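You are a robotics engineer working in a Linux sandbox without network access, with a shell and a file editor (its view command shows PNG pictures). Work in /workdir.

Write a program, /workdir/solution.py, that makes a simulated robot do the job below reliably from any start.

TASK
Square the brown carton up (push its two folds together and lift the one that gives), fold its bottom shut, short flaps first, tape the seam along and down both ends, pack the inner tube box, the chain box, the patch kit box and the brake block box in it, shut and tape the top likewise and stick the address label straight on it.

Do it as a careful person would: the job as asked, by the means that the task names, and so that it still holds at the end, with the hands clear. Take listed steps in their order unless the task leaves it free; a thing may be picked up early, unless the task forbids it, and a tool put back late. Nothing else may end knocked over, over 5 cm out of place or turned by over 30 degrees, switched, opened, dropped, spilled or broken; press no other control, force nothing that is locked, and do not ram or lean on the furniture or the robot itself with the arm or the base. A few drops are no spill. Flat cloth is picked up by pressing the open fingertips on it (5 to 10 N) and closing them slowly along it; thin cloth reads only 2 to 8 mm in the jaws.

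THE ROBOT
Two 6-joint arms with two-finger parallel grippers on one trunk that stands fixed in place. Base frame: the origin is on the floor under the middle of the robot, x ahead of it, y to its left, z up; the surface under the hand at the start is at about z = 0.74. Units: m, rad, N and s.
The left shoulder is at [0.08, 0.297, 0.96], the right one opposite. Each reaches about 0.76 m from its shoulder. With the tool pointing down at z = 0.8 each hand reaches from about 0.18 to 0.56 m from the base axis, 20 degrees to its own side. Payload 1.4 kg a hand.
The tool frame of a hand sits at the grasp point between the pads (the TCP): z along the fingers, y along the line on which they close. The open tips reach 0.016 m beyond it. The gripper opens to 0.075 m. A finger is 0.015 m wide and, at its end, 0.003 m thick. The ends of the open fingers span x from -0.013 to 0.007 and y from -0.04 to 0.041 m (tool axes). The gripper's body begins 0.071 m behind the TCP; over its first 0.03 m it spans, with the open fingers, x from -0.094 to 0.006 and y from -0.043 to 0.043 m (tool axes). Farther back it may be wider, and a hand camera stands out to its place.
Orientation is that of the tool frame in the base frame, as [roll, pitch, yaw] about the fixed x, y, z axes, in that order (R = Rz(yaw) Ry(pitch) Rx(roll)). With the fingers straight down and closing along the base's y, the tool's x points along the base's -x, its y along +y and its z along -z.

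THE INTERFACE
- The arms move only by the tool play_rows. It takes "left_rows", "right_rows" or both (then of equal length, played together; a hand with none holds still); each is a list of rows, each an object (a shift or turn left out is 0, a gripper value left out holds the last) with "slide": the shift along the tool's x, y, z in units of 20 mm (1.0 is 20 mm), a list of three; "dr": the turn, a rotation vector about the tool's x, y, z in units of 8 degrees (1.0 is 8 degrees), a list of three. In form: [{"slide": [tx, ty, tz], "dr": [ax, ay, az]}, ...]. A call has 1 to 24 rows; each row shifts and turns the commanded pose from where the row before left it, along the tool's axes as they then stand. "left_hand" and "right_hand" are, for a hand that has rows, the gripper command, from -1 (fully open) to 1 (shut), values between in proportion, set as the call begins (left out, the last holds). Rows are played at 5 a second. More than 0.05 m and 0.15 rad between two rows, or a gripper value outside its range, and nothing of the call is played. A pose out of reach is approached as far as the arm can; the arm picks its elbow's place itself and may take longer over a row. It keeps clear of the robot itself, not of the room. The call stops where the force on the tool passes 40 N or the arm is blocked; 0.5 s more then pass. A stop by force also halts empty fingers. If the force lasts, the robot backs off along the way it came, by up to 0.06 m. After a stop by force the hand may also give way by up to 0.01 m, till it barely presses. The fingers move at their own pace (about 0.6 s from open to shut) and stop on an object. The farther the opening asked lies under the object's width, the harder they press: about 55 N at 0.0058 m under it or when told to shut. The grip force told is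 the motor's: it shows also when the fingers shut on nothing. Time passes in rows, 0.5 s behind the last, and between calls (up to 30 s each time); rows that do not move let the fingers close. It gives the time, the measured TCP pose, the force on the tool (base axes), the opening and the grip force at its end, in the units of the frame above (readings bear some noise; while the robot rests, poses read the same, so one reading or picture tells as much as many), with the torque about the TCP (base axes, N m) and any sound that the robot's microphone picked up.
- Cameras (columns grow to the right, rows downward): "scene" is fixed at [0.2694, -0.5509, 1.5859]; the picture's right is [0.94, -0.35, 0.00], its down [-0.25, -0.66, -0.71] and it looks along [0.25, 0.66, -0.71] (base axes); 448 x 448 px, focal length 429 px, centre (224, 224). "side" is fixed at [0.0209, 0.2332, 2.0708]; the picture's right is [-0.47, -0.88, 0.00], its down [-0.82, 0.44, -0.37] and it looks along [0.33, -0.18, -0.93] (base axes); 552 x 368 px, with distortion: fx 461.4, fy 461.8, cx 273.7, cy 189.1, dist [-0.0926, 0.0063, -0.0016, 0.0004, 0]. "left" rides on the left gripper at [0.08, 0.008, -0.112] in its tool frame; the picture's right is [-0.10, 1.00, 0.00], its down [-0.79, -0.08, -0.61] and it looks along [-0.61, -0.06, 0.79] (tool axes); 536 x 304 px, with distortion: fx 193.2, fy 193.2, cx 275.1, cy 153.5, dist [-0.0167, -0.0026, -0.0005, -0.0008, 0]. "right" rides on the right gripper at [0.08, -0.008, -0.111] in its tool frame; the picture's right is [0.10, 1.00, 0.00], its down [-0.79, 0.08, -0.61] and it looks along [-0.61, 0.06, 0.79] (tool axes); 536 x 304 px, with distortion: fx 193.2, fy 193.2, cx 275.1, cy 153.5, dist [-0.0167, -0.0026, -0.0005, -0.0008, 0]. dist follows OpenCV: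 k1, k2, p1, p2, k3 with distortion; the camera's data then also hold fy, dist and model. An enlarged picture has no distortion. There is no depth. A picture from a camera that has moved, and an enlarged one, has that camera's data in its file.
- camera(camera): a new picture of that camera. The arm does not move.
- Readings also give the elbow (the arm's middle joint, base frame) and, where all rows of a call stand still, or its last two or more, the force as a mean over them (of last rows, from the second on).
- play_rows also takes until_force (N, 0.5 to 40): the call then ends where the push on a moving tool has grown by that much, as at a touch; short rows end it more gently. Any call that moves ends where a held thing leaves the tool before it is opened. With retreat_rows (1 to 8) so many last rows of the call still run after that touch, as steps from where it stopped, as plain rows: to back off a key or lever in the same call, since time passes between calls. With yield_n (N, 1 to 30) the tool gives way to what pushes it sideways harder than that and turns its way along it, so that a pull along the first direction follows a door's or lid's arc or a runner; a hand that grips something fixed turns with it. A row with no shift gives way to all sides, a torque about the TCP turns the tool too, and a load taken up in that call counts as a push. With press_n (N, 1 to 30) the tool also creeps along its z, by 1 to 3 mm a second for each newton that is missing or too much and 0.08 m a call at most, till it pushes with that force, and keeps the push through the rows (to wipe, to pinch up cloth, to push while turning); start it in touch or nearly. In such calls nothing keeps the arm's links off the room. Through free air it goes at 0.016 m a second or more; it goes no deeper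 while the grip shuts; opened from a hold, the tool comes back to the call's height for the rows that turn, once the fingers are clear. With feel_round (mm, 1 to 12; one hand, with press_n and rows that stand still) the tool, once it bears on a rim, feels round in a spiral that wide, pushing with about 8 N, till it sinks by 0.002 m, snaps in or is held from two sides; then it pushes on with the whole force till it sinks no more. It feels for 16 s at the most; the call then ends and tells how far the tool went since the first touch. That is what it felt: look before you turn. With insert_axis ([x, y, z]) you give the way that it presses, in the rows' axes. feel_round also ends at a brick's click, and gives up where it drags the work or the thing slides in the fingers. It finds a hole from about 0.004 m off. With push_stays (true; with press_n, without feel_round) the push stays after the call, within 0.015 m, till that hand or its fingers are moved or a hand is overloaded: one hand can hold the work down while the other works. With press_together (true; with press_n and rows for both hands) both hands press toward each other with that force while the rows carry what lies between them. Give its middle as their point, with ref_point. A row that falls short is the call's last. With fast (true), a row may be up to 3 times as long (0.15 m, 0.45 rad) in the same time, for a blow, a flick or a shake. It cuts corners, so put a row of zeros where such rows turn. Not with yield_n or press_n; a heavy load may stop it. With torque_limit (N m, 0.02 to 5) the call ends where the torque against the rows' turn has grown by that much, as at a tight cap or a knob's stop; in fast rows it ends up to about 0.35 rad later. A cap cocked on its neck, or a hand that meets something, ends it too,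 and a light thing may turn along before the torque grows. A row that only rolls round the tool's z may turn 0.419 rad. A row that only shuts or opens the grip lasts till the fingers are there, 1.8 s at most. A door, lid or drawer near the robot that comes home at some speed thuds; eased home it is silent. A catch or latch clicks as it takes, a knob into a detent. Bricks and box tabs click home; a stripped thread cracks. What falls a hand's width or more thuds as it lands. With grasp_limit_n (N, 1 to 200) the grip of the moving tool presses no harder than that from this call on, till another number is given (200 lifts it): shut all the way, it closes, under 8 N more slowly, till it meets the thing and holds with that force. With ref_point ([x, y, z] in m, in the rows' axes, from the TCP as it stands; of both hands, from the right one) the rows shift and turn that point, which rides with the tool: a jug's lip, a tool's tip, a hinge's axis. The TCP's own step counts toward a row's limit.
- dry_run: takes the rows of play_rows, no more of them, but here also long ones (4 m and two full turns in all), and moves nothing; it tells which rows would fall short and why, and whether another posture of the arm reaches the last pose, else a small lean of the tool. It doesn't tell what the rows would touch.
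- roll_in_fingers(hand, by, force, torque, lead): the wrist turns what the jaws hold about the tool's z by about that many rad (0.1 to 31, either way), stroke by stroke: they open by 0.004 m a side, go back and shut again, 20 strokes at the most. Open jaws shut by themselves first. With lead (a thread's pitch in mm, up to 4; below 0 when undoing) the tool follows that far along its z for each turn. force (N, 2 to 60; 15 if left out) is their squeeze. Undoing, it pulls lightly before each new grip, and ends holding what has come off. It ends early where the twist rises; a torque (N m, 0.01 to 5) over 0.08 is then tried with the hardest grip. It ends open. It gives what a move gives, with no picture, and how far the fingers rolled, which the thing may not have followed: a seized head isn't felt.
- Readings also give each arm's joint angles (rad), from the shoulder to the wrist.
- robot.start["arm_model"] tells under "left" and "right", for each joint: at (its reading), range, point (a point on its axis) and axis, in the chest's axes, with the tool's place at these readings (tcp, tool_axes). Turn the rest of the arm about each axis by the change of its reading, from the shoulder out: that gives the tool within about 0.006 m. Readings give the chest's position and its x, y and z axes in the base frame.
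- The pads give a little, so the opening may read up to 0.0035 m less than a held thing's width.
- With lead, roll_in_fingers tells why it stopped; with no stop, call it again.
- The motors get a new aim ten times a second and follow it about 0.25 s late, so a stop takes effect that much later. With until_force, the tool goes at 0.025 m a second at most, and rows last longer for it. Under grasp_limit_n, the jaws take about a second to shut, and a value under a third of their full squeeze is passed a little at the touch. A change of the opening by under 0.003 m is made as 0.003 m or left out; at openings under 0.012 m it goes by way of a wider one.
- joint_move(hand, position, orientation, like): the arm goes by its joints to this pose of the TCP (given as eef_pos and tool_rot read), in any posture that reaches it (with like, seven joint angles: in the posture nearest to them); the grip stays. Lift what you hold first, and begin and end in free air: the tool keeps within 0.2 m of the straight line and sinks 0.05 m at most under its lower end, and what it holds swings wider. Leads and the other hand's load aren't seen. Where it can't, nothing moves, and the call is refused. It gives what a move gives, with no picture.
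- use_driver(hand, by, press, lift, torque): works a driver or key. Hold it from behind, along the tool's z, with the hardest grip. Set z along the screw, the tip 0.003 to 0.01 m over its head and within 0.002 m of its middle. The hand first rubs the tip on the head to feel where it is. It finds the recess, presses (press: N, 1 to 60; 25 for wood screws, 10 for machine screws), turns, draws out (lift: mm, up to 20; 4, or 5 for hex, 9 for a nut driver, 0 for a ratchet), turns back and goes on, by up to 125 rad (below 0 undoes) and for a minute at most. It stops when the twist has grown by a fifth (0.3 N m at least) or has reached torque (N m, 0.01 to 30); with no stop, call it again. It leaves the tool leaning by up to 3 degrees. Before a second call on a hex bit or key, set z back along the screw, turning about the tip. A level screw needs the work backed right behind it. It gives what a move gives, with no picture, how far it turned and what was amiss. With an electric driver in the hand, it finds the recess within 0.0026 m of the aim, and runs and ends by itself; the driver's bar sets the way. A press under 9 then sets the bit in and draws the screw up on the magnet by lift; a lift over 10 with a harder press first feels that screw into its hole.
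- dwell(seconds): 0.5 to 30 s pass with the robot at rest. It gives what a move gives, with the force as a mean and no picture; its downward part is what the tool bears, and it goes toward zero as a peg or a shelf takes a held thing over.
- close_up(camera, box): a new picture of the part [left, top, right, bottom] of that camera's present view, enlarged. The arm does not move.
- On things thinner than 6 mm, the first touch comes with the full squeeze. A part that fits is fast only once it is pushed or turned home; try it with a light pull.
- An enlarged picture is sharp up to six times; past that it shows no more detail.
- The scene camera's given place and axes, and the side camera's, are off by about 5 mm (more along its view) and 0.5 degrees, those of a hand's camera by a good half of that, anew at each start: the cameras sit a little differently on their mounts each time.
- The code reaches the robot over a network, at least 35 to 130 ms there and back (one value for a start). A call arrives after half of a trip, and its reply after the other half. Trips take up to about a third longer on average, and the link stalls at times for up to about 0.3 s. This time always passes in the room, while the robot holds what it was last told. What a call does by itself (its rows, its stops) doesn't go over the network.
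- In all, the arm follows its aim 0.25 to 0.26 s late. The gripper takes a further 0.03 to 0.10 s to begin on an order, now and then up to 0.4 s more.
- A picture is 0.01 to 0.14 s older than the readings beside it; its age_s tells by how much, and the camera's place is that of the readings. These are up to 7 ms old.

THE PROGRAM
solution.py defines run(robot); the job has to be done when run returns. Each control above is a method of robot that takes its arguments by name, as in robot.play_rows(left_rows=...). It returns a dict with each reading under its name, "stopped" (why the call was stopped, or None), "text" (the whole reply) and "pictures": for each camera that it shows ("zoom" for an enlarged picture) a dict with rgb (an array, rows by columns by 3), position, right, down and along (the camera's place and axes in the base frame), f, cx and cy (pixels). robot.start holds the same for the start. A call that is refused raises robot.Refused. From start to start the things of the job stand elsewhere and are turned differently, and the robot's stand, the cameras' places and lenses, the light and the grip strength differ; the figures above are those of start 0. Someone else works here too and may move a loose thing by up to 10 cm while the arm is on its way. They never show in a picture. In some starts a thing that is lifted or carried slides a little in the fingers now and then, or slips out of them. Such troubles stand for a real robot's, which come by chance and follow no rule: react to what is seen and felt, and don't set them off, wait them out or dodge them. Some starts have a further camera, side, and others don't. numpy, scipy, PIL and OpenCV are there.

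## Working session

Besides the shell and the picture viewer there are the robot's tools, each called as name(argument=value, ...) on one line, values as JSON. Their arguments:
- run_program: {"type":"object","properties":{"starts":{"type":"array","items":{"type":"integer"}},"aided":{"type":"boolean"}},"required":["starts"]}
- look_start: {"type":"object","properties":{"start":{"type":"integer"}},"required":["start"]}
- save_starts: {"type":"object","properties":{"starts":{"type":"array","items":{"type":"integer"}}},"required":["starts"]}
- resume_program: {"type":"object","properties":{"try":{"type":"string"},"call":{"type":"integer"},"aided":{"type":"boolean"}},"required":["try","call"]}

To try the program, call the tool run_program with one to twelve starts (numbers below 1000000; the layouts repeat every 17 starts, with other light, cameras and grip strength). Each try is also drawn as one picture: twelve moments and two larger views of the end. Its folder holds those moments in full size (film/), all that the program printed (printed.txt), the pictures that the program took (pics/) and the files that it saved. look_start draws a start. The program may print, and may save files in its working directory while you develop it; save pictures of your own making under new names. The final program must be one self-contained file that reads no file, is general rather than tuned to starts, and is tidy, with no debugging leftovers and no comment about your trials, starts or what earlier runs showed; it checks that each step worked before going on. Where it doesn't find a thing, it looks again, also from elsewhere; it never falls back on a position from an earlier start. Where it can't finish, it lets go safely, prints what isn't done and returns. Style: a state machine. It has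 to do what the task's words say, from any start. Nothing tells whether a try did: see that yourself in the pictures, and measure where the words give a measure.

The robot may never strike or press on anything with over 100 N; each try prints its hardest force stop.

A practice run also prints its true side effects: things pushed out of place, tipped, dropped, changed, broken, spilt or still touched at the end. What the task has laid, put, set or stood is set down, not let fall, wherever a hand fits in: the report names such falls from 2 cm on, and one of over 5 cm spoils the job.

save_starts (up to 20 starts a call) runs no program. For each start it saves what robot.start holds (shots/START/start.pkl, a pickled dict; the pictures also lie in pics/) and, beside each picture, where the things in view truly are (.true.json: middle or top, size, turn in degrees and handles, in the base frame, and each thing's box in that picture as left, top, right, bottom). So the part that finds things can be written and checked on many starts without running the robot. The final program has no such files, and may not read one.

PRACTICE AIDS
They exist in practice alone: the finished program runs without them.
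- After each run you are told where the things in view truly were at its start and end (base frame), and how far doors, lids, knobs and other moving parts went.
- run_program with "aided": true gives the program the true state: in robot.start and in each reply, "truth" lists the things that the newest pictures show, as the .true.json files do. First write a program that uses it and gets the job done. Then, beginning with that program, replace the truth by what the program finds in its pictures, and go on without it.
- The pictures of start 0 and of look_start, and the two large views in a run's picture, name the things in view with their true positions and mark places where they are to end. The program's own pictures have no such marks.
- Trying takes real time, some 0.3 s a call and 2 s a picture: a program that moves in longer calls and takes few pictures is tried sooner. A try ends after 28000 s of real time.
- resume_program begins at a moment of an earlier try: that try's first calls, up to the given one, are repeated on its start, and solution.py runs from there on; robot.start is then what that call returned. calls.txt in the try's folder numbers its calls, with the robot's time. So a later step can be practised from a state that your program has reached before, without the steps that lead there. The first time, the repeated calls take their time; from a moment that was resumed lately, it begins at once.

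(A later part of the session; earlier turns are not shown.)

```bash
cd /workdir; cat src/35_holds.py src/40_motion.py
```

```text
# ---------------------------------------------------------------- holds and pushes
# Each plan gives the aims of one hand through one piece of work, and their cost.

FIRST_BEND = 65     # how far the first long flap is bent by the jaws, degrees
SEAM_SPOT = 0.07    # where the left hand holds the seam, from its middle


def jaws_along(closing, leans, side_leans=(0,)):
    """Tool frames that close along a level direction and lean about it, with a cost for tipping sideways."""
    lean, side_lean, flip = grid(leans, side_leans, (-1, 1))
    z = turn(np.cross(UP, closing), side_lean) @ turn(closing, lean) @ -UP
    return axes_from(z, np.cross(closing, z) * flip[:, None]), 0.1 * np.abs(side_lean)


def flat_frame(carton):
    """On the table under the middle of the wall that the carton lies on, with x toward the left fold."""
    lowest = min((carton.wall(side).centre for side in LONG_SIDES), key=lambda centre: centre[2])
    return Block(vec(*lowest[:2], TABLE), axes_from(UP, carton.along()), ZERO)


def opened(carton, corner):
    """The lying carton at another corner angle, with the wall that it lies on left in place."""
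    other = carton.changed(corner=corner)
    return other.changed(other.centre + flat_frame(carton).centre - flat_frame(other).centre).resting()


def tilted(carton, angle):
    """The flat carton lifted at its right fold as a whole."""
    fold = flat_frame(carton).centre + LENGTH / 2 * carton.along()
    tilt = turn(np.cross(UP, carton.along()), angle)
    return carton.changed(fold + tilt @ (carton.centre - fold), tilt @ carton.axes)


def fold_aim(arm, carton, spot, corner, squeeze, slide=0.0, off=(0.0, 0.0)):
    """Fingertips on this hand's fold of the carton as it opens to a corner angle and slides to the right."""
    rise = vec(-np.cos(corner * DEG), 0, np.sin(corner * DEG))
    left_fold, right_fold = vec(LENGTH / 2, 0, BOARD), vec(-LENGTH / 2, 0, BOARD) + WIDTH * rise
    push = squeeze * unit(left_fold - right_fold)
    if arm.side > 0:
        point, push, lean = left_fold + 0.004 * UP * (corner > 90), -push[0] * AHEAD, 52 if corner > 93 else 35
    else:
        point, lean = right_fold - (corner > 90) * (0.013 * rise + BOARD * np.cross(LEFT, rise)), 24
    inward = -arm.side * AHEAD
    point = point - slide * AHEAD - off[0] * inward + off[1] * UP + spot * LEFT
    axes = axes_from(inward * np.sin(lean * DEG) - UP * np.cos(lean * DEG), LEFT)
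    return placed(Aim(point, axes, touch_aims(point, inward, axes).at * vec(0, 1, 1), push), flat_frame(carton))


def fold_spot(world, arm, carton):
    """Where along its fold a hand has the most room to square the carton up, and the cost of it."""
    moments = (2, 0, 0, (0.012, 0)), (2, 20), (90, 3), (108, 2, 0.04)
    return min(((spot, way_cost(arm, [fold_aim(arm, carton, spot, *moment) for moment in moments], world.clutter(), 0)
                 + 300 * spot ** 2) for spot in np.linspace(-0.03, 0.03, 5)), key=lambda pair: pair[1])


def drag_plan(world, arm, point, poses, others=None):
    """Shut fingertips that come down on a point of the carton, draw it through its poses and lift off."""
    moments = [(poses[0], 0.03, 0), (poses[0], 0, 0)] + [(pose, 0, 5) for pose in poses]
    moments += [(poses[-1], 0, 0), (poses[-1], 0.05, 0)]
    return choose(arm, [Stage(carried(touch_aims(point + above * UP, -UP, STEEP, force), poses[0], pose),
                              world.clutter(), 2 * (1 + STEEP[:, 2, 2]), others)
                        for pose, above, force in moments], 0, rigid=True)


def tipping(carton, goal, tip):
    """The poses of a carton that is lifted a little, tipped about its long axis and set down at a goal."""
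    poses = [carton.toward(goal, part) for part in np.linspace(0, 1, 10)]
    poses = [pose.changed(axes=turn(pose.along(), tip * i / 9) @ pose.axes).resting(0.012) for i, pose in enumerate(poses)]
    return [carton] + poses + [poses[-1].resting(-0.002)]


def squeeze_plan(world, arm, poses):
    """Shut fingertips on a short wall, from before the touch through the carton's poses to after it.

    They hold best when they meet the wall at a slant, with the back of one finger toward it.
    """
    carton = poses[0]
    wall = carton.wall(carton.left_side() if arm.side > 0 else 2 - carton.left_side())
    inward = unit(carton.centre - wall.centre) @ carton.axes
    lean, toward, roll = grid((57, 60), np.arange(0, 360, 5), np.arange(0, 360, 5))
    axes = axes_from(inward, UP) @ turn(UP, toward) @ turn(LEFT, lean) @ turn(UP, roll)
    axes = axes[np.abs(axes[:, :, 0] @ inward + 0.05) < 0.2]
    balance = np.average([block.centre for block in carton.blocks()], 0,
                         [block.half.prod() for block in carton.blocks()])
    point = (wall.centre + BOARD / 2 * wall.axes[:, 0] + balance - 2 * carton.centre) @ carton.axes
    moments = [(carton, 0.025, 0), (carton, 0, 0)] + [(pose, 0, 8) for pose in poses]
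    moments += [(poses[-1], 0, 0), (poses[-1], 0.025, 0)]
    return choose(arm, [Stage(placed(touch_aims(point - gap * inward, inward, axes, force), pose), world.around())
                        for pose, gap, force in moments], 0, rigid=True)


def short_flap_plan(world, arm, carton, side, reach, others=None):
    """Shut fingertips that fold a short flap in and past level, keeping to their half of the carton."""
    end, out = carton.upper_end(), unit(carton.wall(side).centre - carton.centre)
    start, stages = carton.flaps[side, end], []
    angles = [start - 20, *(start + (90 - start) * vec(0, 0.11, 0.22, 0.33, 0.5, 0.67, 0.83, 1)), 102, 112, 102]
    for angle in angles:
        bent = carton.changed(flaps={(k, end): max(angle, carton.flaps[k, end]) for k in SHORT_SIDES})
        face = bent.flap(side, end).axes[:, 0]
        point = carton.hinge(side, end) + reach * (UP * np.cos(angle * DEG) - out * np.sin(angle * DEG))
        lean = np.arccos(np.clip(-ATTITUDES[:, :, 2] @ face, -1, 1)) / DEG
        axes = ATTITUDES[(lean < 70) & ((lean > 50) & (np.abs(ATTITUDES[:, :, 0] @ face) < 0.3) | (angle > 25))]
        blocks = world.around() + [bent.wall(k)._replace(margin=0.004) for k in range(4)]
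        blocks += [bent.flap(k, end)._replace(margin=-0.01 if k == side or bent.flaps[k, end] > 80 else 0.004)
                   for k in range(4)]
        blocks.append(Block(carton.centre - 0.2 * out, axes_from(UP, out), vec(0.2, 0.25, 0.6), 0.008))
        stages.append(Stage(touch_aims(point + BOARD / 2 * face, -face, axes, np.clip(angle - start, 0, 20) / 5),
                            blocks, 0.3 * (-axes[:, :, 2] @ face) * (angle < 60)))
    return choose(arm, stages[:-1] + [stages[-1]._replace(others=others)], 0)


def span_plan(world, arm, carton, away):
    """Open jaws that take the left short flap down and then hold both, clear of the long flap `away`."""
    side, end = carton.left_side(), carton.upper_end()
    out, stages = unit(carton.wall(side).centre - carton.centre), []
    axes, _ = jaws_along(out, np.arange(-50, 51, 5))
    for angle in (30, 50, 65, 80, 95):
        point = (carton.hinge(side, end) + 0.0725 * (UP * np.cos(angle * DEG) - out * np.sin(angle * DEG))
                 - 0.039 * out + BOARD / 2 * UP - 0.005 * carton.wall(away).axes[:, 0])
        blocks = world.around() + carton.blocks()[:4]
        blocks += [carton.flap(away, end, max(45 * (angle > 90), carton.flaps[away, end])), carton.flap(4 - away, end)]
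        stages.append(Stage(Aim(point, axes, touch_aims(point, -UP, axes).at * vec(1, 0, 1),
                                -UP * np.clip(angle - 60, 0, 30) / 6), blocks))
    return choose(arm, stages, OPEN, rigid=True)


def pinch_plan(world, arm, carton, side, angles, others=None, leave=0.05):
    """Jaws that come down over a long flap, bend it through some angles and draw off it again."""
    end = carton.upper_end()
    spot, lean, flip = grid(np.linspace(-0.096, 0.096, 7), np.arange(-80, 81, 5), (-1, 1))
    z = turn(AHEAD, lean) @ -UP
    axes, stages = axes_from(z, np.cross(AHEAD, z) * flip[:, None]), []
    for angle, back in [(angles[0], 0.05)] + [(angle, 0) for angle in angles] + [(angles[-1], leave)]:
        flap = carton.flap(side, end, angle)
        blocks = [block._replace(margin=-0.003) for block in carton.bent([side], angle).blocks()]
        stages.append(Stage(placed(Aim((0.018 + back) * UP + spot[:, None] * LEFT, axes), flap),
                            world.around() + blocks + [flap._replace(half=flap.half + back * AHEAD)], 0, others))
    return choose(arm, stages, 0.014, rigid=True)


def seam_plan(world, arm, carton, others, taping):
    """Jaws that bear on both long flaps across the seam and take them down; also their opening at each aim.

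    They keep clear of the other arm, first as it holds a flap and then as it comes taping.
    """
    end, lid = carton.upper_end(), carton.lid()
    start = min(carton.flaps[side, end] for side in LONG_SIDES) - 3
    axes, cost = jaws_along(lid.axes[:, 1], np.arange(-50, 51, 5), (-5, 0, 5))
    cost = cost + 2 * np.maximum(axes[:, 2, 2] + 0.87, 0)
    moments = [(start, 0.05, 0)] + [(start + (68 - start) * part, 0, 5 * part) for part in (0, 0.35, 0.7, 1)]
    stages, openings = [], []
    for angle, above, force in moments + [(80, 0, 5.5), (90, 0, 6)]:
        flaps = [carton.flap(side, end, max(angle, carton.flaps[side, end] - 3)) for side in LONG_SIDES]
        high, low = sorted((flap.centre + flap.axes @ vec(BOARD / 2, 0, 0.019) for flap in flaps), key=lambda p: -p[2])
        across = (low - high) @ lid.axes[:, 1]
        openings.append(min(OPEN, abs(across)))
        point = high + np.sign(across) * openings[-1] / 2 * lid.axes[:, 1] + SEAM_SPOT * lid.axes[:, 0] + above * UP
        push = -force * sum(flap.axes[:, 0] * (angle >= carton.flaps[side, end] - 3) for side, flap in zip(LONG_SIDES, flaps))
        stages.append(Stage(Aim(point, axes, touch_aims(point, -UP, axes).at * vec(1, 0, 1), push * vec(0.5, 0.5, 1)),
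                            world.around() + carton.blocks()[:4], cost, taping if angle == 90 else others if angle < 70 else None))
    aims, cost = choose(arm, stages, OPEN, rigid=True)
    return (aims, openings), cost


def second_bend_plan(world, arm, carton, side, others):
    """The second long flap bent as far as the first one leaves room for, and eased back."""
    start = carton.flaps[side, carton.upper_end()]
    return search([(angle, (68 - angle) / 2) for angle in (68, 63, 58)], lambda angle: pinch_plan(
        world, arm, carton, side, [*np.linspace(start, angle, 5), 0.55 * angle], others), 5)


def shutting_cost(world, left, right, carton, first):
    """The cost of all the holds that shut the upper end, with this long flap before the other."""
    side = carton.left_side()
    span, cost = span_plan(world, left, carton, first)
    spanning = swept(left, span[-1:], OPEN)
    hold, more = pinch_plan(world, right, carton.bent(SHORT_SIDES, 92), first, (0, 30, FIRST_BEND), spanning, 0)
    holding, half_shut = swept(right, hold[-1:], 0.022), carton.bent(SHORT_SIDES, 88).bent([first], FIRST_BEND)
    cost += more
    for plan in (lambda: second_bend_plan(world, left, half_shut, 4 - first, holding),
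                 lambda: seam_plan(world, left, half_shut.bent([4 - first], 30), holding, None),
                 lambda: short_flap_plan(world, left, carton, side, 0.062),
                 lambda: short_flap_plan(world, right, carton, 2 - side, 0.052, spanning)):
        cost += plan()[1] if cost < UNFIT else UNFIT
    return cost


def brace_plan(world, arm, lid, others):
    """Shut fingertips that press the carton to the table beside the seam."""
    index, along, across = grid(np.arange(len(STEEP)), (-0.06, -0.02, 0.02, 0.06), (0.042, 0.06))
    point = lid.centre + np.c_[along, -across] @ lid.axes[:, :2].T
    cost = 10 * across + 3 * np.abs(along - 0.02) + 2 * (1 + STEEP[index, 2, 2])
    return choose(arm, [Stage(touch_aims(point + above * UP, -UP, STEEP[index], force), world.around(), cost, spheres)
                        for above, force, spheres in ((0.03, 0, None), (0, 13, others))], 0, rigid=True)


def gun_hold(lean, flipped):
    """A hold on the gun's handle, in the gun's frame; flipped, the hand camera looks over the roll."""
    along = -0.06 if flipped else 0.001 * lean - 0.082
    return Aim(vec(along, HANDLE[1], -0.002), turn(LEFT, -lean) @ DOWN @ turn(UP, 180 * flipped))


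def roller_aim(hold, lid, along, height, slope, ahead=0.0, up=0.0):
    """The gun's roller at a place in the seam's plane, with the gun sloping down to it from its handle."""
    axes = axes_from(LEFT, -vec(np.cos(slope * DEG), 0, np.sin(slope * DEG))) @ hold.axes
    return placed(Aim(vec(along, 0, height), axes, (ROLLER - hold.point) @ hold.axes, vec(ahead, 0, up)), lid)


# Places of the roller, as (along the seam, over the lid, slope of the gun, push along the seam, push upward).
WALL_RUN = LENGTH / 2 + BOARD + ROLLER_RADIUS
TAPE_BEFORE = (-WALL_RUN - 0.02, -0.058, 79, 0, 0)
TAPE_UP = [(-WALL_RUN, -0.058, 79, 0, 0), (-WALL_RUN, -0.06, 79, 4, 0), (-WALL_RUN, -0.015, 79, 4, 0),
           (-WALL_RUN, -0.003, 79, 2.5, 0), (-0.122, 0.0085, 79, 2, -1.5), (-0.1135, 0.012, 79, 1, -4),
           (-0.015, 0.012, 92, 1, -4.5)]


def tape_along(slope):
    return [(0.03, 0.012, 70, 1, -4.5), (0.06, 0.012, 45, 1, -4.5), (0.085, 0.012, slope, 0.5, -4)]


def tape_down(slope):
    return [(0.108, 0.012, slope, 0.5, -4), (0.122, 0.0085, slope, 0, -1), (WALL_RUN, -0.006, slope, 0, 0),
            (WALL_RUN, -0.008, slope, -4, 0), (WALL_RUN, -0.06, slope + 8, -4, -0.5)]


def tape_cut(slope):
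    return [(WALL_RUN, -0.06, slope + 8, 0, 0), (WALL_RUN + 0.045, -0.012, slope + 8, 0, 0)]


def with_gun(arm, hold):
    loaded = copy(arm)
    loaded.load(hold, GUN_SPHERES, GUN_WEIGHT, ROLL)
    loaded.opening = 0.02
    return loaded


def taping_plan(world, left, right, lid, holds):
    """A hold on the gun and its slope at the far wall, low enough for the left arm to reach over it."""
    options, blocks = [], world.around()
    for hold in holds:
        loaded = with_gun(right, hold)
        start = way_cost(loaded, [roller_aim(hold, lid, *place) for place in [TAPE_BEFORE] + TAPE_UP], blocks)
        for slope in range(0, 36, 5) if start < UNFIT else (20,):
            way = [roller_aim(hold, lid, *place) for place in tape_along(slope) + tape_down(slope) + tape_cut(slope)]
            options.append(((hold, slope, swept(loaded, way[3::2])), start + way_cost(loaded, way, blocks) + 0.02 * slope))
    return search(options, lambda option: (option[:2], brace_plan(world, left, lid, option[2])[1]), 2.5)


TAPING_HOLDS = [gun_hold(lean, True) for lean in range(-12, 13, 3)]


def slots_for(half, packed):
    """Places for the middle of a box, in the frame of the carton's floor: on that, or else on a larger box."""
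    room = LENGTH / 2 - half[0] - 0.008
    along, across = grid(np.linspace(-room, room, 9), (-0.038, -0.032, 0.032, 0.038))
    slots = [np.c_[along, across, 0 * along + half[2]]]
    slots += [box.centre + (box.half + half) * UP + np.outer(np.linspace(-1, 1, 5), (box.half - half) * AHEAD)
              for box in packed if np.all(box.half[:2] > half[:2] + 0.003)]
    slots = np.vstack(slots)
    for box in packed:
        reach = np.abs(box.axes) @ box.half + half + vec(0.005, 0.005, -0.002)
        slots = slots[np.any(np.abs(slots - box.centre) > reach, 1)]
    return slots


def pack_plan(world, arm, box, packed):
    """The hold on a box, in its own frame, and its pose in the frame of the carton's floor."""
    slots, floor = slots_for(box.half, packed), world.carton.floor()
    axes, cost = jaws_along(LEFT, np.arange(-35, 36, 5), (-12, -6, 0, 6, 12))
    slot, attitude, about = grid(np.arange(len(slots)), np.arange(len(axes)), (0, 180))
    holds = Aim((box.half[2] - 0.017) * UP, turn(UP, about) @ axes[attitude], TIP)
    inside = holds._replace(point=slots[slot] + holds.point, axes=axes[attitude])
    beside = [block for block in world.everything() if block.centre is not box.centre]
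    within = world.carton.blocks() + [moved(other, ORIGIN, floor) for other in packed]
    stages = [Stage(placed(holds, box), beside, cost[attitude] + 20 * slots[slot, 2])]
    stages += [Stage(placed(shifted(inside, above * UP), floor), within) for above in (0, 0.05, 0.1)]
    aims, cost = choose(arm, stages, 2 * box.half[1] + 0.008, rigid=True)
    hold, laid = carried(aims[0], box, ORIGIN), carried(aims[1], floor, ORIGIN)
    axes = laid.axes @ hold.axes.T
    return (hold, box._replace(centre=laid.point - axes @ hold.point, axes=axes)), cost
# ---------------------------------------------------------------- motion

def shifted(aim, shift, force=ZERO):
    return aim._replace(point=aim.point + shift, force=force)


def blend(a, b, part):
    """The aim that lies this part of the way from a to b, with b's tool point going straight."""
    start = a.point + a.axes @ (b.at - a.at)
    return Aim(start + (b.point - start) * part, a.axes @ rotation(rotation_vector(a.axes.T @ b.axes) * part),
               b.at, a.force + (b.force - a.force) * part)


class Hands:
    """Turns aims in true coordinates into rows for the robot, and keeps track of the replies."""

    def __init__(self, robot):
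        self.robot = robot
        self.left, self.right = self.arms = Arm('left'), Arm('right')
        self.reply = None
        self.note(robot.start)
        for arm in self.arms:
            self.restart(arm)

    def other(self, arm):
        return self.right if arm is self.left else self.left

    def note(self, reply):
        self.reply = reply
        for arm in self.arms:
            axes = Rotation.from_euler('xyz', reply[arm.name + '_tool_rot']).as_matrix()
            arm.read = arm.joints(np.array(reply[arm.name + '_eef_pos']), axes)

    def width(self, arm):
        return self.reply[arm.name + '_gripper_width']

    @staticmethod
    def restart(arm):
        """Take the measured pose as the commanded one, as the robot does after a stop."""
        arm.sent = arm.wanted = arm.read
        arm.aim = arm.measured()
        arm.lead, arm.trim = np.zeros(6), np.zeros(6)

    @staticmethod
    def row(arm, aim):
        """The row that takes an arm on to the next aim."""
        wanted = arm.command_for(aim)
        arm.trim = arm.trim * np.exp(-np.abs(wanted + arm.trim - arm.wanted).max() / 0.5)
        wanted = wanted + arm.trim
        arm.lead = np.clip(arm.lead + 5 * (wanted - arm.wanted), -LEAD, LEAD)
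        sent = np.clip(wanted + arm.lead, LOWER + 0.01, UPPER - 0.01)
        old, new = arm.chain(arm.sent), arm.chain(sent)
        arm.aim, arm.wanted, arm.sent = aim, wanted, sent
        return {'slide': ((new.position - old.position) @ old.axes / 0.02).tolist(),
                'dr': (rotation_vector(old.axes.T @ new.axes) / (8 * DEG)).tolist()}

    def move(self, paths, step=0.025, grip=None, rest=0, **options):
        """Take the arms through their aims side by side, at most `step` metres a row."""
        grip = grip or {}
        paths = {arm: path if isinstance(path, list) else [path] for arm, path in paths.items()}
        paths = {**{arm: [arm.aim] for arm in grip}, **paths}
        ways = {arm: [arm.aim] for arm in paths}
        for i in range(max(map(len, paths.values()))):
            goals = {arm: path[min(i, len(path) - 1)] for arm, path in paths.items()}
            count = 1
            for arm, goal in goals.items():
                old = arm.chain(arm.command_for(ways[arm][-1]) if i else arm.sent)
                new = arm.chain(arm.command_for(goal) + (0 if i else arm.trim + arm.lead))
                angle = norm(rotation_vector(old.axes.T @ new.axes))
                count = max(count, int(np.ceil(max(norm(new.position - old.position) / step,
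                                                   angle / min(0.085, 7 * step)))))
            for arm, goal in goals.items():
                ways[arm] += [blend(ways[arm][-1], goal, k / count) for k in range(1, count + 1)]
        ways = {arm: way[1:] + way[-1:] * rest for arm, way in ways.items()}
        for arm, opening in grip.items():
            arm.opening = opening
            options[arm.name + '_hand'] = float(np.clip(1 - 2 * opening / OPEN, -1, 1))
        for first in range(0, max(map(len, ways.values())), 24):
            rows = {arm.name + '_rows': [self.row(arm, aim) for aim in way[first:first + 24]]
                    for arm, way in ways.items()}
            try:
                self.note(self.robot.play_rows(**rows, **options))
                fault = self.reply['stopped'] or ('out of reach' in self.reply['text'] and 'out of reach')
            except self.robot.Refused as refusal:
                fault = refusal
            if fault:
                for arm in ways:
                    self.restart(arm)
                raise Trouble(f'a move was cut short: {fault}')

    def settle(self, *arms, within=0.0015, tries=3):
        """Trim away what friction has left between the aim and the tool, except along its push."""
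        for _ in range(tries):
            unsettled = []
            for arm in arms:
                q = arm.solve(arm.aim)
                levers = arm.levers(q, arm.aim.at)
                error = q - arm.true_joints(arm.read) + SAG * (levers @ arm.aim.force + arm.load_torque(q))
                if arm.aim.force.any():
                    along = levers @ arm.aim.force
                    error -= along / STIFFNESS * (along @ error) / (along @ (along / STIFFNESS))
                if norm(error @ levers) > within or np.abs(error).max() > 10 * within:
                    arm.trim = arm.trim + 0.8 * np.clip(error, -0.04, 0.04)
                    unsettled.append(arm)
            if not unsettled:
                return
            self.move({arm: arm.aim for arm in unsettled})

    def grip(self, arm, opening, force=200):
        """Open or shut the jaws where they are, and give the width that they come to."""
        self.move({}, grip={arm: opening}, rest=3 if force == 200 else 7, grasp_limit_n=force)
        return self.width(arm)

    def feel_table(self, aims):
        """Set shut fingertips on the table; give, for each hand, by how much its height reads too great."""
        def lowest(aim):
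            return (aim.point + (TIP_CORNERS - aim.at) @ aim.axes.T)[:, 2].min() - TABLE

        aims = {arm: shifted(aim, -lowest(aim) * UP) for arm, aim in aims.items()}
        self.move({arm: [shifted(aim, 0.006 * UP), shifted(aim, -0.003 * UP, -3 * UP), shifted(aim, -0.002 * UP, -UP)]
                   for arm, aim in aims.items()}, step=0.008)
        heights = {arm: lowest(arm.measured()) for arm in aims}
        self.move({arm: shifted(aim, (heights[arm] + 0.004) * UP) for arm, aim in aims.items()})
        return heights

    def spheres_of_other(self, arm):
        other = self.other(arm)
        return sweep_of(other, other.true_joints(other.read), other.sent)

    def travel(self, arm, goal, blocks, opening=None):
        """Take one arm through free air to an aim."""
        q, path = arm.solve(arm.aim), []
        for stop in find_route(arm, q, arm.solve(goal), blocks, self.spheres_of_other(arm)):
            count = int(np.ceil(np.abs(stop - q).max() / 0.25 + 1e-9))
            path += [arm.aim_of(q + (stop - q) * k / count) for k in range(1, count + 1)]
            q = stop
        self.move({arm: path[:-1] + [goal]}, step=0.04, grip=None if opening is None else {arm: opening})
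```

```bash
cd /workdir; cat src/60_steps.py
```

```text
# ---------------------------------------------------------------- the job

class Job:
    """The state machine. Each state is a method that does one step, checks it, and gives the next state."""

    def __init__(self, robot):
        self.hands = Hands(robot)
        self.left, self.right = self.hands.arms
        self.world = World()
        self.eyes = Eyes(self.hands, self.world)
        self.gun_home = None        # where the gun lay, for as long as it is away from there
        self.taped = set()
        self.packed = {}            # the boxes in the carton, in its frame
        self.labelled = False
        self.first = None           # the long flap that is to be folded first

    # ---- shared moves

    def approach(self, thing, plan, find, opening):
        """Bring hands to the first of their planned aims; give the rest, fitted to a last look at the thing."""
        for _ in range(4):
            paths = plan(thing)
            for arm, path in paths.items():
                self.hands.travel(arm, path[0], self.world.everything(), opening)
            self.hands.settle(*paths)
            before, thing = thing, find(*paths)
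            if apart(before, thing) < 0.012:
                return [[carried(aim, before, thing) for aim in path] for path in paths.values()]
        raise Trouble('the thing does not stay where it was seen')

    def stand_back(self, *arms):
        """Take hands out of the way, to where their cameras have the carton in view."""
        for arm in arms:
            self.eyes.view(arm, self.world.carton.centre, vec(0.3, -0.7 * arm.side, -0.75), 0.36)

    # ---- the gun

    def take_gun(self, plan):
        """Grip the gun by the hold that the plan gives for it, and give that hold."""
        def path(gun):
            aim = placed(plan(gun), gun)
            return {self.right: [shifted(aim, 0.07 * UP), aim]}

        way, = self.approach(self.world.gun, path, self.eyes.find_gun, 0.055)
        self.hands.move({self.right: way}, step=0.015)
        self.hands.settle(self.right)
        if not 0.017 < self.hands.grip(self.right, 0) < 0.027:
            raise Trouble('the jaws missed the handle of the gun')
        hold = carried(self.right.measured(), self.world.gun, ORIGIN)
        self.right.load(hold, GUN_SPHERES, GUN_WEIGHT, ROLL)
        self.world.gun = None
        return hold

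    def put_gun(self, hold, goal):
        aim = placed(hold, goal)
        self.hands.move({self.right: [shifted(aim, 0.025 * UP), shifted(aim, 0.008 * UP)]}, step=0.015)
        self.right.unload()
        self.hands.move({self.right: aim}, step=0.006)
        self.hands.grip(self.right, 0.055)
        self.hands.move({self.right: shifted(aim, 0.08 * UP)})
        self.world.gun = goal
        self.eyes.find_gun(self.right)

    def move_gun(self, goal_for):
        """Lift the gun a little and lay it down nearby."""
        def plan(gun):
            holds = [gun_hold(lean, False) for lean in (0, 10, 20, 30)]
            stages = [[Stage(placed(hold, pose), [TABLE_TOP] + self.world.fixtures()) for pose in (gun, goal_for(gun))]
                      for hold in holds]
            self.gun_home = self.gun_home if self.taped else gun
            return best_of([(hold, choose(self.right, run, 0.055, rigid=True)[1]) for hold, run in zip(holds, stages)],
                           'move the gun')

        hold = self.take_gun(plan)
        self.hands.move({self.right: shifted(self.right.aim, 0.025 * UP)}, step=0.012)
        self.put_gun(hold, goal_for(self.gun_home))

    def lay_gun_ready(self):
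        """Lay the gun clear of the carton and across the arm, so that it can be gripped the other way round."""
        def aside(gun):
            handle, roll = (gun.centre + gun.axes @ part for part in (HANDLE, ROLL))
            handle[1] = min(handle[1], max(roll[1] - 0.19, self.world.carton.corners()[:, 1].min() - 0.27))
            out = (handle - self.right.base) * vec(1, 1, 0)
            handle = handle - out + unit(out) * np.clip(norm(out), 0.36, 0.52)
            axes = turn(UP, bearing(out) + 82)
            return gun._replace(centre=handle - axes @ HANDLE, axes=axes)

        self.move_gun(aside)
        return self.square_up

    # ---- squaring up

    def slide_flat(self):
        """Slide the flat carton, if need be, to where both hands can get at its folds."""
        world, carton = self.world, self.world.carton
        options = []
        for ahead, left, part in zip(*grid(np.arange(-0.09, 0.11, 0.03), (0.02, 0, -0.025, -0.05, -0.075), (0, 0.5, 1))):
            pose = carton.changed(carton.centre + vec(ahead, left, 0),
                                  turn(UP, part * (90 - bearing(carton.along()))) @ carton.axes)
            frame = flat_frame(pose)
            tube = pose.changed(frame.centre - 0.04 * frame.axes[:, 0], corner=90).resting()
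            if world.has_room_for(pose) and world.has_room_for(tube):
                cost = sum(fold_spot(world, arm, pose)[1] for arm in self.hands.arms)
                options.append((pose, cost + 15 * apart(pose, carton) + 2 * (apart(pose, carton) > 0.003)))
        goal = best_of(options or [(carton, 0)], 'reach the folds')
        if apart(goal, carton) <= 0.003:
            return

        def plan(flat):
            return {arm: best_of([drag_plan(world, arm, flat.centre + 0.13 * arm.side * flat.along() + 0.005 * UP,
                                            [flat, goal])], 'slide the carton') for arm in self.hands.arms}

        self.hands.move(dict(zip(self.hands.arms, self.approach(carton, plan, self.eyes.find_carton, 0))), step=0.012)
        self.eyes.find_carton(*self.hands.arms, expected=[goal])

    def square_up(self):
        """Push the folds together, lift the one that gives, and take it on well past square, for it springs back."""
        hands, world, arms = self.hands, self.world, self.hands.arms
        self.slide_flat()
        spots, heights = {}, {}

        def plan(flat):
            for arm in arms:
                spots[arm] = best_of([fold_spot(world, arm, flat)], 'reach the folds')
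            return {arm: [fold_aim(arm, flat, spots[arm], flat.corner, 0, 0, (0.012, 0.03))] for arm in arms}

        def on_folds(*moments, using=arms):
            aims = {arm: [fold_aim(arm, carton, spots[arm], *moment) for moment in moments] for arm in using}
            return {arm: [shifted(aim, heights.get(arm, 0) * UP, aim.force) for aim in aims[arm]] for arm in using}

        self.approach(world.carton, plan, self.eyes.find_carton, 0)
        carton = world.carton
        heights.update(hands.feel_table({arm: path[0] for arm, path in on_folds((0, 0, 0, (0.012, 0))).items()}))
        felt, corner = dict(heights), carton.corner
        for left, right in FOLD_SEARCH:
            if corner > 7:
                break
            heights.update({self.left: felt[self.left] + left, self.right: felt[self.right] + right})
            hands.move(on_folds((corner, 0, 0, (0.006, 0.001)), (corner, 0, 0, (0.002, 0))), step=0.006)
            hands.settle(*arms, within=0.0007, tries=4)
            hands.move(on_folds((corner, 3), (corner, 19)), step=0.006)
            hands.move(on_folds((14, 19)), step=0.004)
            corner = self.eyes.find_carton(*arms, expected=[opened(carton, 14), tilted(carton, 5)]).corner
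            if corner <= 7:
                hands.move(on_folds((2, 19), (2, 0), (2, 0, 0, (0.008, 0.001))), step=0.008)
                carton = self.eyes.find_carton(*arms, expected=[carton])
                corner = carton.corner
        if corner <= 7:
            raise Trouble('neither fold gives')
        hands.move(on_folds(*[(angle, max(3, 190 / angle)) for angle in np.linspace(max(corner, 14), 90, 9)]), step=0.008)
        hands.move(on_folds((90, 0), (91, 0), (92, 1), (92, 1, 0.04), (95, 1, 0.04), (108, 2, 0.04)), step=0.01)
        hands.move(on_folds((108, 0, 0.04, (0.02, 0.015)), (108, 0, 0.04, (0.08, 0.07)), using=[self.left]), step=0.015)
        hands.move(on_folds((90, 0, 0.04, (0.15, 0.17)), using=[self.left]))
        hands.move(on_folds(*[(angle, 0, 0.04) for angle in (120, 130, 141, 130, 120, 110, 100, 91)],
                            (91, 0, 0.04, (0.05, 0)), (91, 0, 0.04, (0.08, 0)), using=[self.right]), step=0.008)
        square = opened(carton, 84)
        if self.eyes.find_carton(*arms, expected=[square.changed(square.centre - 0.035 * carton.along())]).corner < 70:
            raise Trouble('the carton fell flat again')
        return self.stand_on_top

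    # ---- turning the carton

    def carry(self, goal, tip=0):
        """Squeeze the carton between the fingertips, tip it about its long axis, and set it down at a goal."""
        hands, world = self.hands, self.world

        def plan(carton):
            return {arm: best_of([squeeze_plan(world, arm, tipping(carton, goal, tip))], 'turn the carton')
                    for arm in hands.arms}

        paths = dict(zip(hands.arms, self.approach(world.carton, plan, self.eyes.find_carton, 0)))
        hands.move({arm: path[:3] for arm, path in paths.items()}, step=0.005)
        hands.move({arm: path[3:-3] for arm, path in paths.items()}, step=0.01)
        hands.move({arm: path[-3:] for arm, path in paths.items()}, step=0.006)
        return self.eyes.find_carton(*hands.arms, expected=[tipping(world.carton, goal, tip)[-1].resting()])

    def places(self, carton):
        """Poses on the table that have room for this carton, each with a cost for lying far from the best."""
        poses = [carton.at(vec(x, y), course) for x, y, course in
                 zip(*grid(np.arange(0.28, 0.5, 0.02), np.arange(-0.18, -0.03, 0.02), (82, 86, 90)))]
        return [(pose, 40 * norm(pose.centre[:2] - (0.38, -0.12)) + 0.15 * abs(pose.course() - 86))
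                for pose in poses if self.world.has_room_for(pose, 0.02)]

    def stand_up(self, end):
        """Stand the lying carton with this end up, at a place where it can be shut and taped."""
        world, arms, carton = self.world, self.hands.arms, self.world.carton
        tip = 90 * np.sign(np.cross(end * carton.axes[:, 2], UP) @ carton.along())

        def rate(pose):
            cost = taping_plan(world, *arms, pose.lid(), TAPING_HOLDS)[1]
            cost += cost < UNFIT and min(shutting_cost(world, *arms, pose, first) for first in LONG_SIDES)
            return pose, cost + (cost < UNFIT and sum(squeeze_plan(world, arm, tipping(carton, pose, tip))[1] for arm in arms))

        standing = carton.changed(axes=turn(carton.along(), tip) @ carton.axes, corner=88).resting()
        if self.carry(best_of([search(self.places(standing), rate, 22)], 'shut the carton'), tip).upper_end() != end:
            raise Trouble('the carton did not stand up')

    def stand_on_top(self):
        self.stand_up(BOTTOM)
        return self.fold_short_flaps

    def turn_over(self):
        """Lay the carton on a wall, and from there stand it on its taped bottom."""
        world, carton = self.world, self.world.carton

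        def rate(option):
            return option, sum(squeeze_plan(world, arm, tipping(carton, *option))[1] for arm in self.hands.arms)

        if carton.upper_end():
            options = [((pose, tip), cost) for tip in (90, -90) for pose, cost in
                       self.places(carton.changed(axes=turn(carton.along(), tip) @ carton.axes).resting())]
            if self.carry(*best_of([search(options, rate, 4)], 'turn the carton')).upper_end():
                raise Trouble('the carton did not lie down')
        self.stand_up(TOP)
        return self.pack

    # ---- shutting an end

    def fold_short_flaps(self):
        """Fold both short flaps in at once, then let the left jaws hold both down."""
        hands, world, left, right = self.hands, self.world, self.left, self.right
        side, end = world.carton.left_side(), world.carton.upper_end()
        self.first = min(LONG_SIDES, key=lambda first: shutting_cost(world, left, right, world.carton, first))

        def plan(carton):
            spanning = swept(left, span_plan(world, left, carton, self.first)[0][-1:], OPEN)
            return {left: best_of([short_flap_plan(world, left, carton, side, 0.062)], 'fold a flap'),
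                    right: best_of([short_flap_plan(world, right, carton, 2 - side, 0.052, spanning)], 'fold a flap')}

        left_way, right_way = self.approach(world.carton, plan, self.eyes.find_carton, 0)
        hands.move({left: left_way, right: right_way}, step=0.008)
        hands.move({left: left_way[-3:3:-1]})
        carton = self.eyes.find_carton(left, right, expected=[world.carton.bent([side], 60).bent([2 - side], 102)])
        span = best_of([span_plan(world, left, carton, self.first)], 'hold the short flaps')
        hands.travel(left, span[0], world.everything(), OPEN)
        hands.settle(left)
        hands.move({left: span}, step=0.008)
        hands.move({right: shifted(right.aim, 0.03 * UP - 0.07 * right.aim.axes[:, 2])})
        carton = self.eyes.find_carton(left, right, expected=[carton.bent(SHORT_SIDES, 95)])
        if min(carton.flaps[k, end] for k in SHORT_SIDES) < 80:
            raise Trouble('a short flap sprang up')
        return self.fold_long_flaps

    def pinch(self, arm, plan):
        """Take a long flap between the jaws; give the aims that bend it and draw off it."""
        others = self.hands.spheres_of_other(arm)
        way, = self.approach(self.world.carton, lambda carton: {arm: best_of([plan(carton, others)], 'bend a flap')},
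                             self.eyes.find_carton, 0.034)
        self.hands.move({arm: way[:2]}, step=0.012)
        if self.hands.grip(arm, 0) < 0.0012:
            raise Trouble('the jaws missed a flap')
        return way[2:]

    def fold_long_flaps(self):
        """Bend the long flaps in, the first over the held short ones, and press both down across the seam."""
        hands, world, left, right = self.hands, self.world, self.left, self.right
        first, second, end = self.first, 4 - self.first, world.carton.upper_end()
        way = self.pinch(right, lambda carton, others: pinch_plan(
            world, right, carton, first, [*np.linspace(carton.flaps[first, end], 55, 5), FIRST_BEND], others, 0))
        hands.move({right: way[:-2]}, step=0.008)
        hands.move({left: shifted(left.aim, 0.1 * UP + 0.01 * world.carton.wall(second).axes[:, 0])})
        hands.move({right: way[-1]}, step=0.008)
        self.eyes.find_carton(left, expected=[world.carton.bent([first], FIRST_BEND).bent(SHORT_SIDES, 88)])
        way = self.pinch(left, lambda carton, others: second_bend_plan(world, left, carton, second, others))
        hands.move({left: way[:-1]}, step=0.008)
        hands.grip(left, 0.025)
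        hands.move({left: way[-1]})
        carton = self.eyes.find_carton(left, expected=[world.carton.bent([second], 30)])
        hold = TAPING_HOLDS[3]
        taping = swept(with_gun(right, hold), [roller_aim(hold, carton.lid(), *TAPE_UP[-1])])
        way, openings = best_of([seam_plan(world, left, carton, hands.spheres_of_other(left), taping)], 'hold the seam')
        hands.travel(left, way[0], world.everything(), OPEN)
        hands.settle(left)
        for i, (aim, opening) in enumerate(zip(way[1:], openings[1:])):
            if i == 4:
                hands.grip(right, 0.022)
                edge = LENGTH / 2 + (right.aim.point - carton.centre) @ carton.along()
                hands.move({right: shifted(right.aim, -(edge + 0.055) * carton.along())}, step=0.01)
            hands.move({left: aim}, step=0.008, grip={left: opening})
        carton = self.eyes.find_carton(left, right, expected=[carton.bent(range(4), 90)])
        if min(carton.flaps[k, end] for k in LONG_SIDES) < 82:
            raise Trouble('the long flaps did not go down')
        return self.tape

    def tape(self):
        """Roll the tape up one end wall, along the seam and down the other end wall, and tear it off."""
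        hands, world, left, right = self.hands, self.world, self.left, self.right
        ready = world.gun
        hold, _ = best_of([taping_plan(world, left, right, world.carton.lid(), TAPING_HOLDS)], 'tape the seam')
        hold = self.take_gun(lambda gun: hold)
        hands.move({right: shifted(right.aim, 0.08 * UP)}, step=0.015)
        _, slope = best_of([taping_plan(world, left, right, world.carton.lid(), [hold])], 'tape the seam')

        def roll(*places):
            return [roller_aim(hold, world.carton.lid(), *place) for place in places]

        hands.travel(right, *roll(TAPE_BEFORE), world.everything())
        hands.settle(right)
        self.eyes.find_carton(left, right)
        hands.move({right: roll(TAPE_BEFORE, *TAPE_UP)}, step=0.007)
        hands.move({left: [shifted(left.aim, ZERO), shifted(left.aim, 0.03 * UP + 0.05 * world.carton.along())]}, step=0.012)
        hands.travel(left, left.aim_of(RAISED), world.everything(), 0)
        self.eyes.find_carton(left, right)
        hands.move({right: roll(*tape_along(slope))}, step=0.008)
        self.eyes.find_carton(left, right)
        brace = best_of([brace_plan(world, left, world.carton.lid(), swept(right, roll(*tape_down(slope), *tape_cut(slope))))],
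                        'brace the carton')
        hands.travel(left, brace[0], world.everything())
        hands.settle(left)
        hands.move({left: [shifted(brace[1], ZERO), brace[1]]}, step=0.006)
        self.eyes.find_carton(left, right)
        for part in tape_down(slope) + tape_cut(slope):
            hands.move({right: roll(part)}, step=0.007)
            self.eyes.find_carton(left, right)
        self.taped.add(world.carton.upper_end())
        hands.move({left: [shifted(brace[1], ZERO), brace[0]]}, step=0.01)
        hands.travel(left, left.aim_of(RAISED), world.everything())
        hands.travel(right, shifted(placed(hold, ready), 0.08 * UP), world.everything())
        self.put_gun(hold, ready)
        self.eyes.find_tape()
        return self.return_gun if TOP in self.taped else self.turn_over

    def return_gun(self):
        self.move_gun(lambda gun: self.gun_home)
        return self.stick_label

    # ---- packing

    def pack(self):
        """Lay the next box in the carton."""
        hands, world, arm = self.hands, self.world, self.left
        name = next(name for name in BOX_SIZES if name not in self.packed)
        slot = []

        def plan(box):
            hold, slot[:] = best_of([pack_plan(world, arm, box, list(self.packed.values()))], f'pack the {name}')
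            return {arm: [shifted(placed(hold, box), 0.05 * UP), placed(hold, box)]}

        self.stand_back(self.right)
        way, = self.approach(world.boxes[name], plan, lambda *arms: self.eyes.find_box(name, *arms), OPEN)
        hands.move({arm: way}, step=0.012)
        hands.settle(arm)
        box, slot = world.boxes[name], Block(*slot)
        if abs(hands.grip(arm, 0, BOX_GRIP) - 2 * box.half[1]) > 0.006:
            raise Trouble(f'the jaws missed the {name}')
        hold = carried(arm.measured(TIP), world.boxes.pop(name), ORIGIN)
        hold = hold._replace(point=hold.point * vec(1, 0, 1))
        arm.load(hold, np.c_[corners_of(ORIGIN._replace(half=box.half - 0.008)), np.full(8, 0.012)], BOX_WEIGHTS[name])
        hands.move({arm: shifted(arm.aim, 0.05 * UP)}, step=0.015)
        hands.travel(arm, shifted(placed(placed(hold, slot), world.carton.floor()),
                                  (0.2 + box.half[2] - slot.centre[2]) * UP), world.everything())
        hands.settle(arm)
        laid = placed(placed(hold, slot), self.eyes.find_carton(arm, self.right).floor())
        hands.move({arm: [shifted(laid, (arm.aim.point - laid.point) * UP), shifted(laid, 0.015 * UP)]}, step=0.015)
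        hands.settle(arm)
        arm.unload()
        hands.move({arm: shifted(laid, ZERO, -UP)}, step=0.005)
        hands.grip(arm, 2 * box.half[1] + 0.009)
        hands.move({arm: shifted(laid, (TABLE + 0.21 - laid.point[2]) * UP)}, step=0.015)
        self.packed[name] = slot
        self.eyes.find_box(name, arm)
        del world.boxes[name]
        return self.pack if len(self.packed) < len(BOX_SIZES) else self.fold_short_flaps

    def stick_label(self):
        return None


FOLD_SEARCH = np.array([(0, 0), (0, 1.5), (0, -1.5), (1.5, 0), (1.5, 1.5), (0, 3), (1.5, -1.5), (0, -3)]) / 1000
BOX_GRIP = 15
RAISED = vec(5, -25, 80, 80, 0, 0) * DEG
BOX_WEIGHTS = dict(zip(BOX_SIZES, (1.3, 2.5, 0.3, 0.5)))
```

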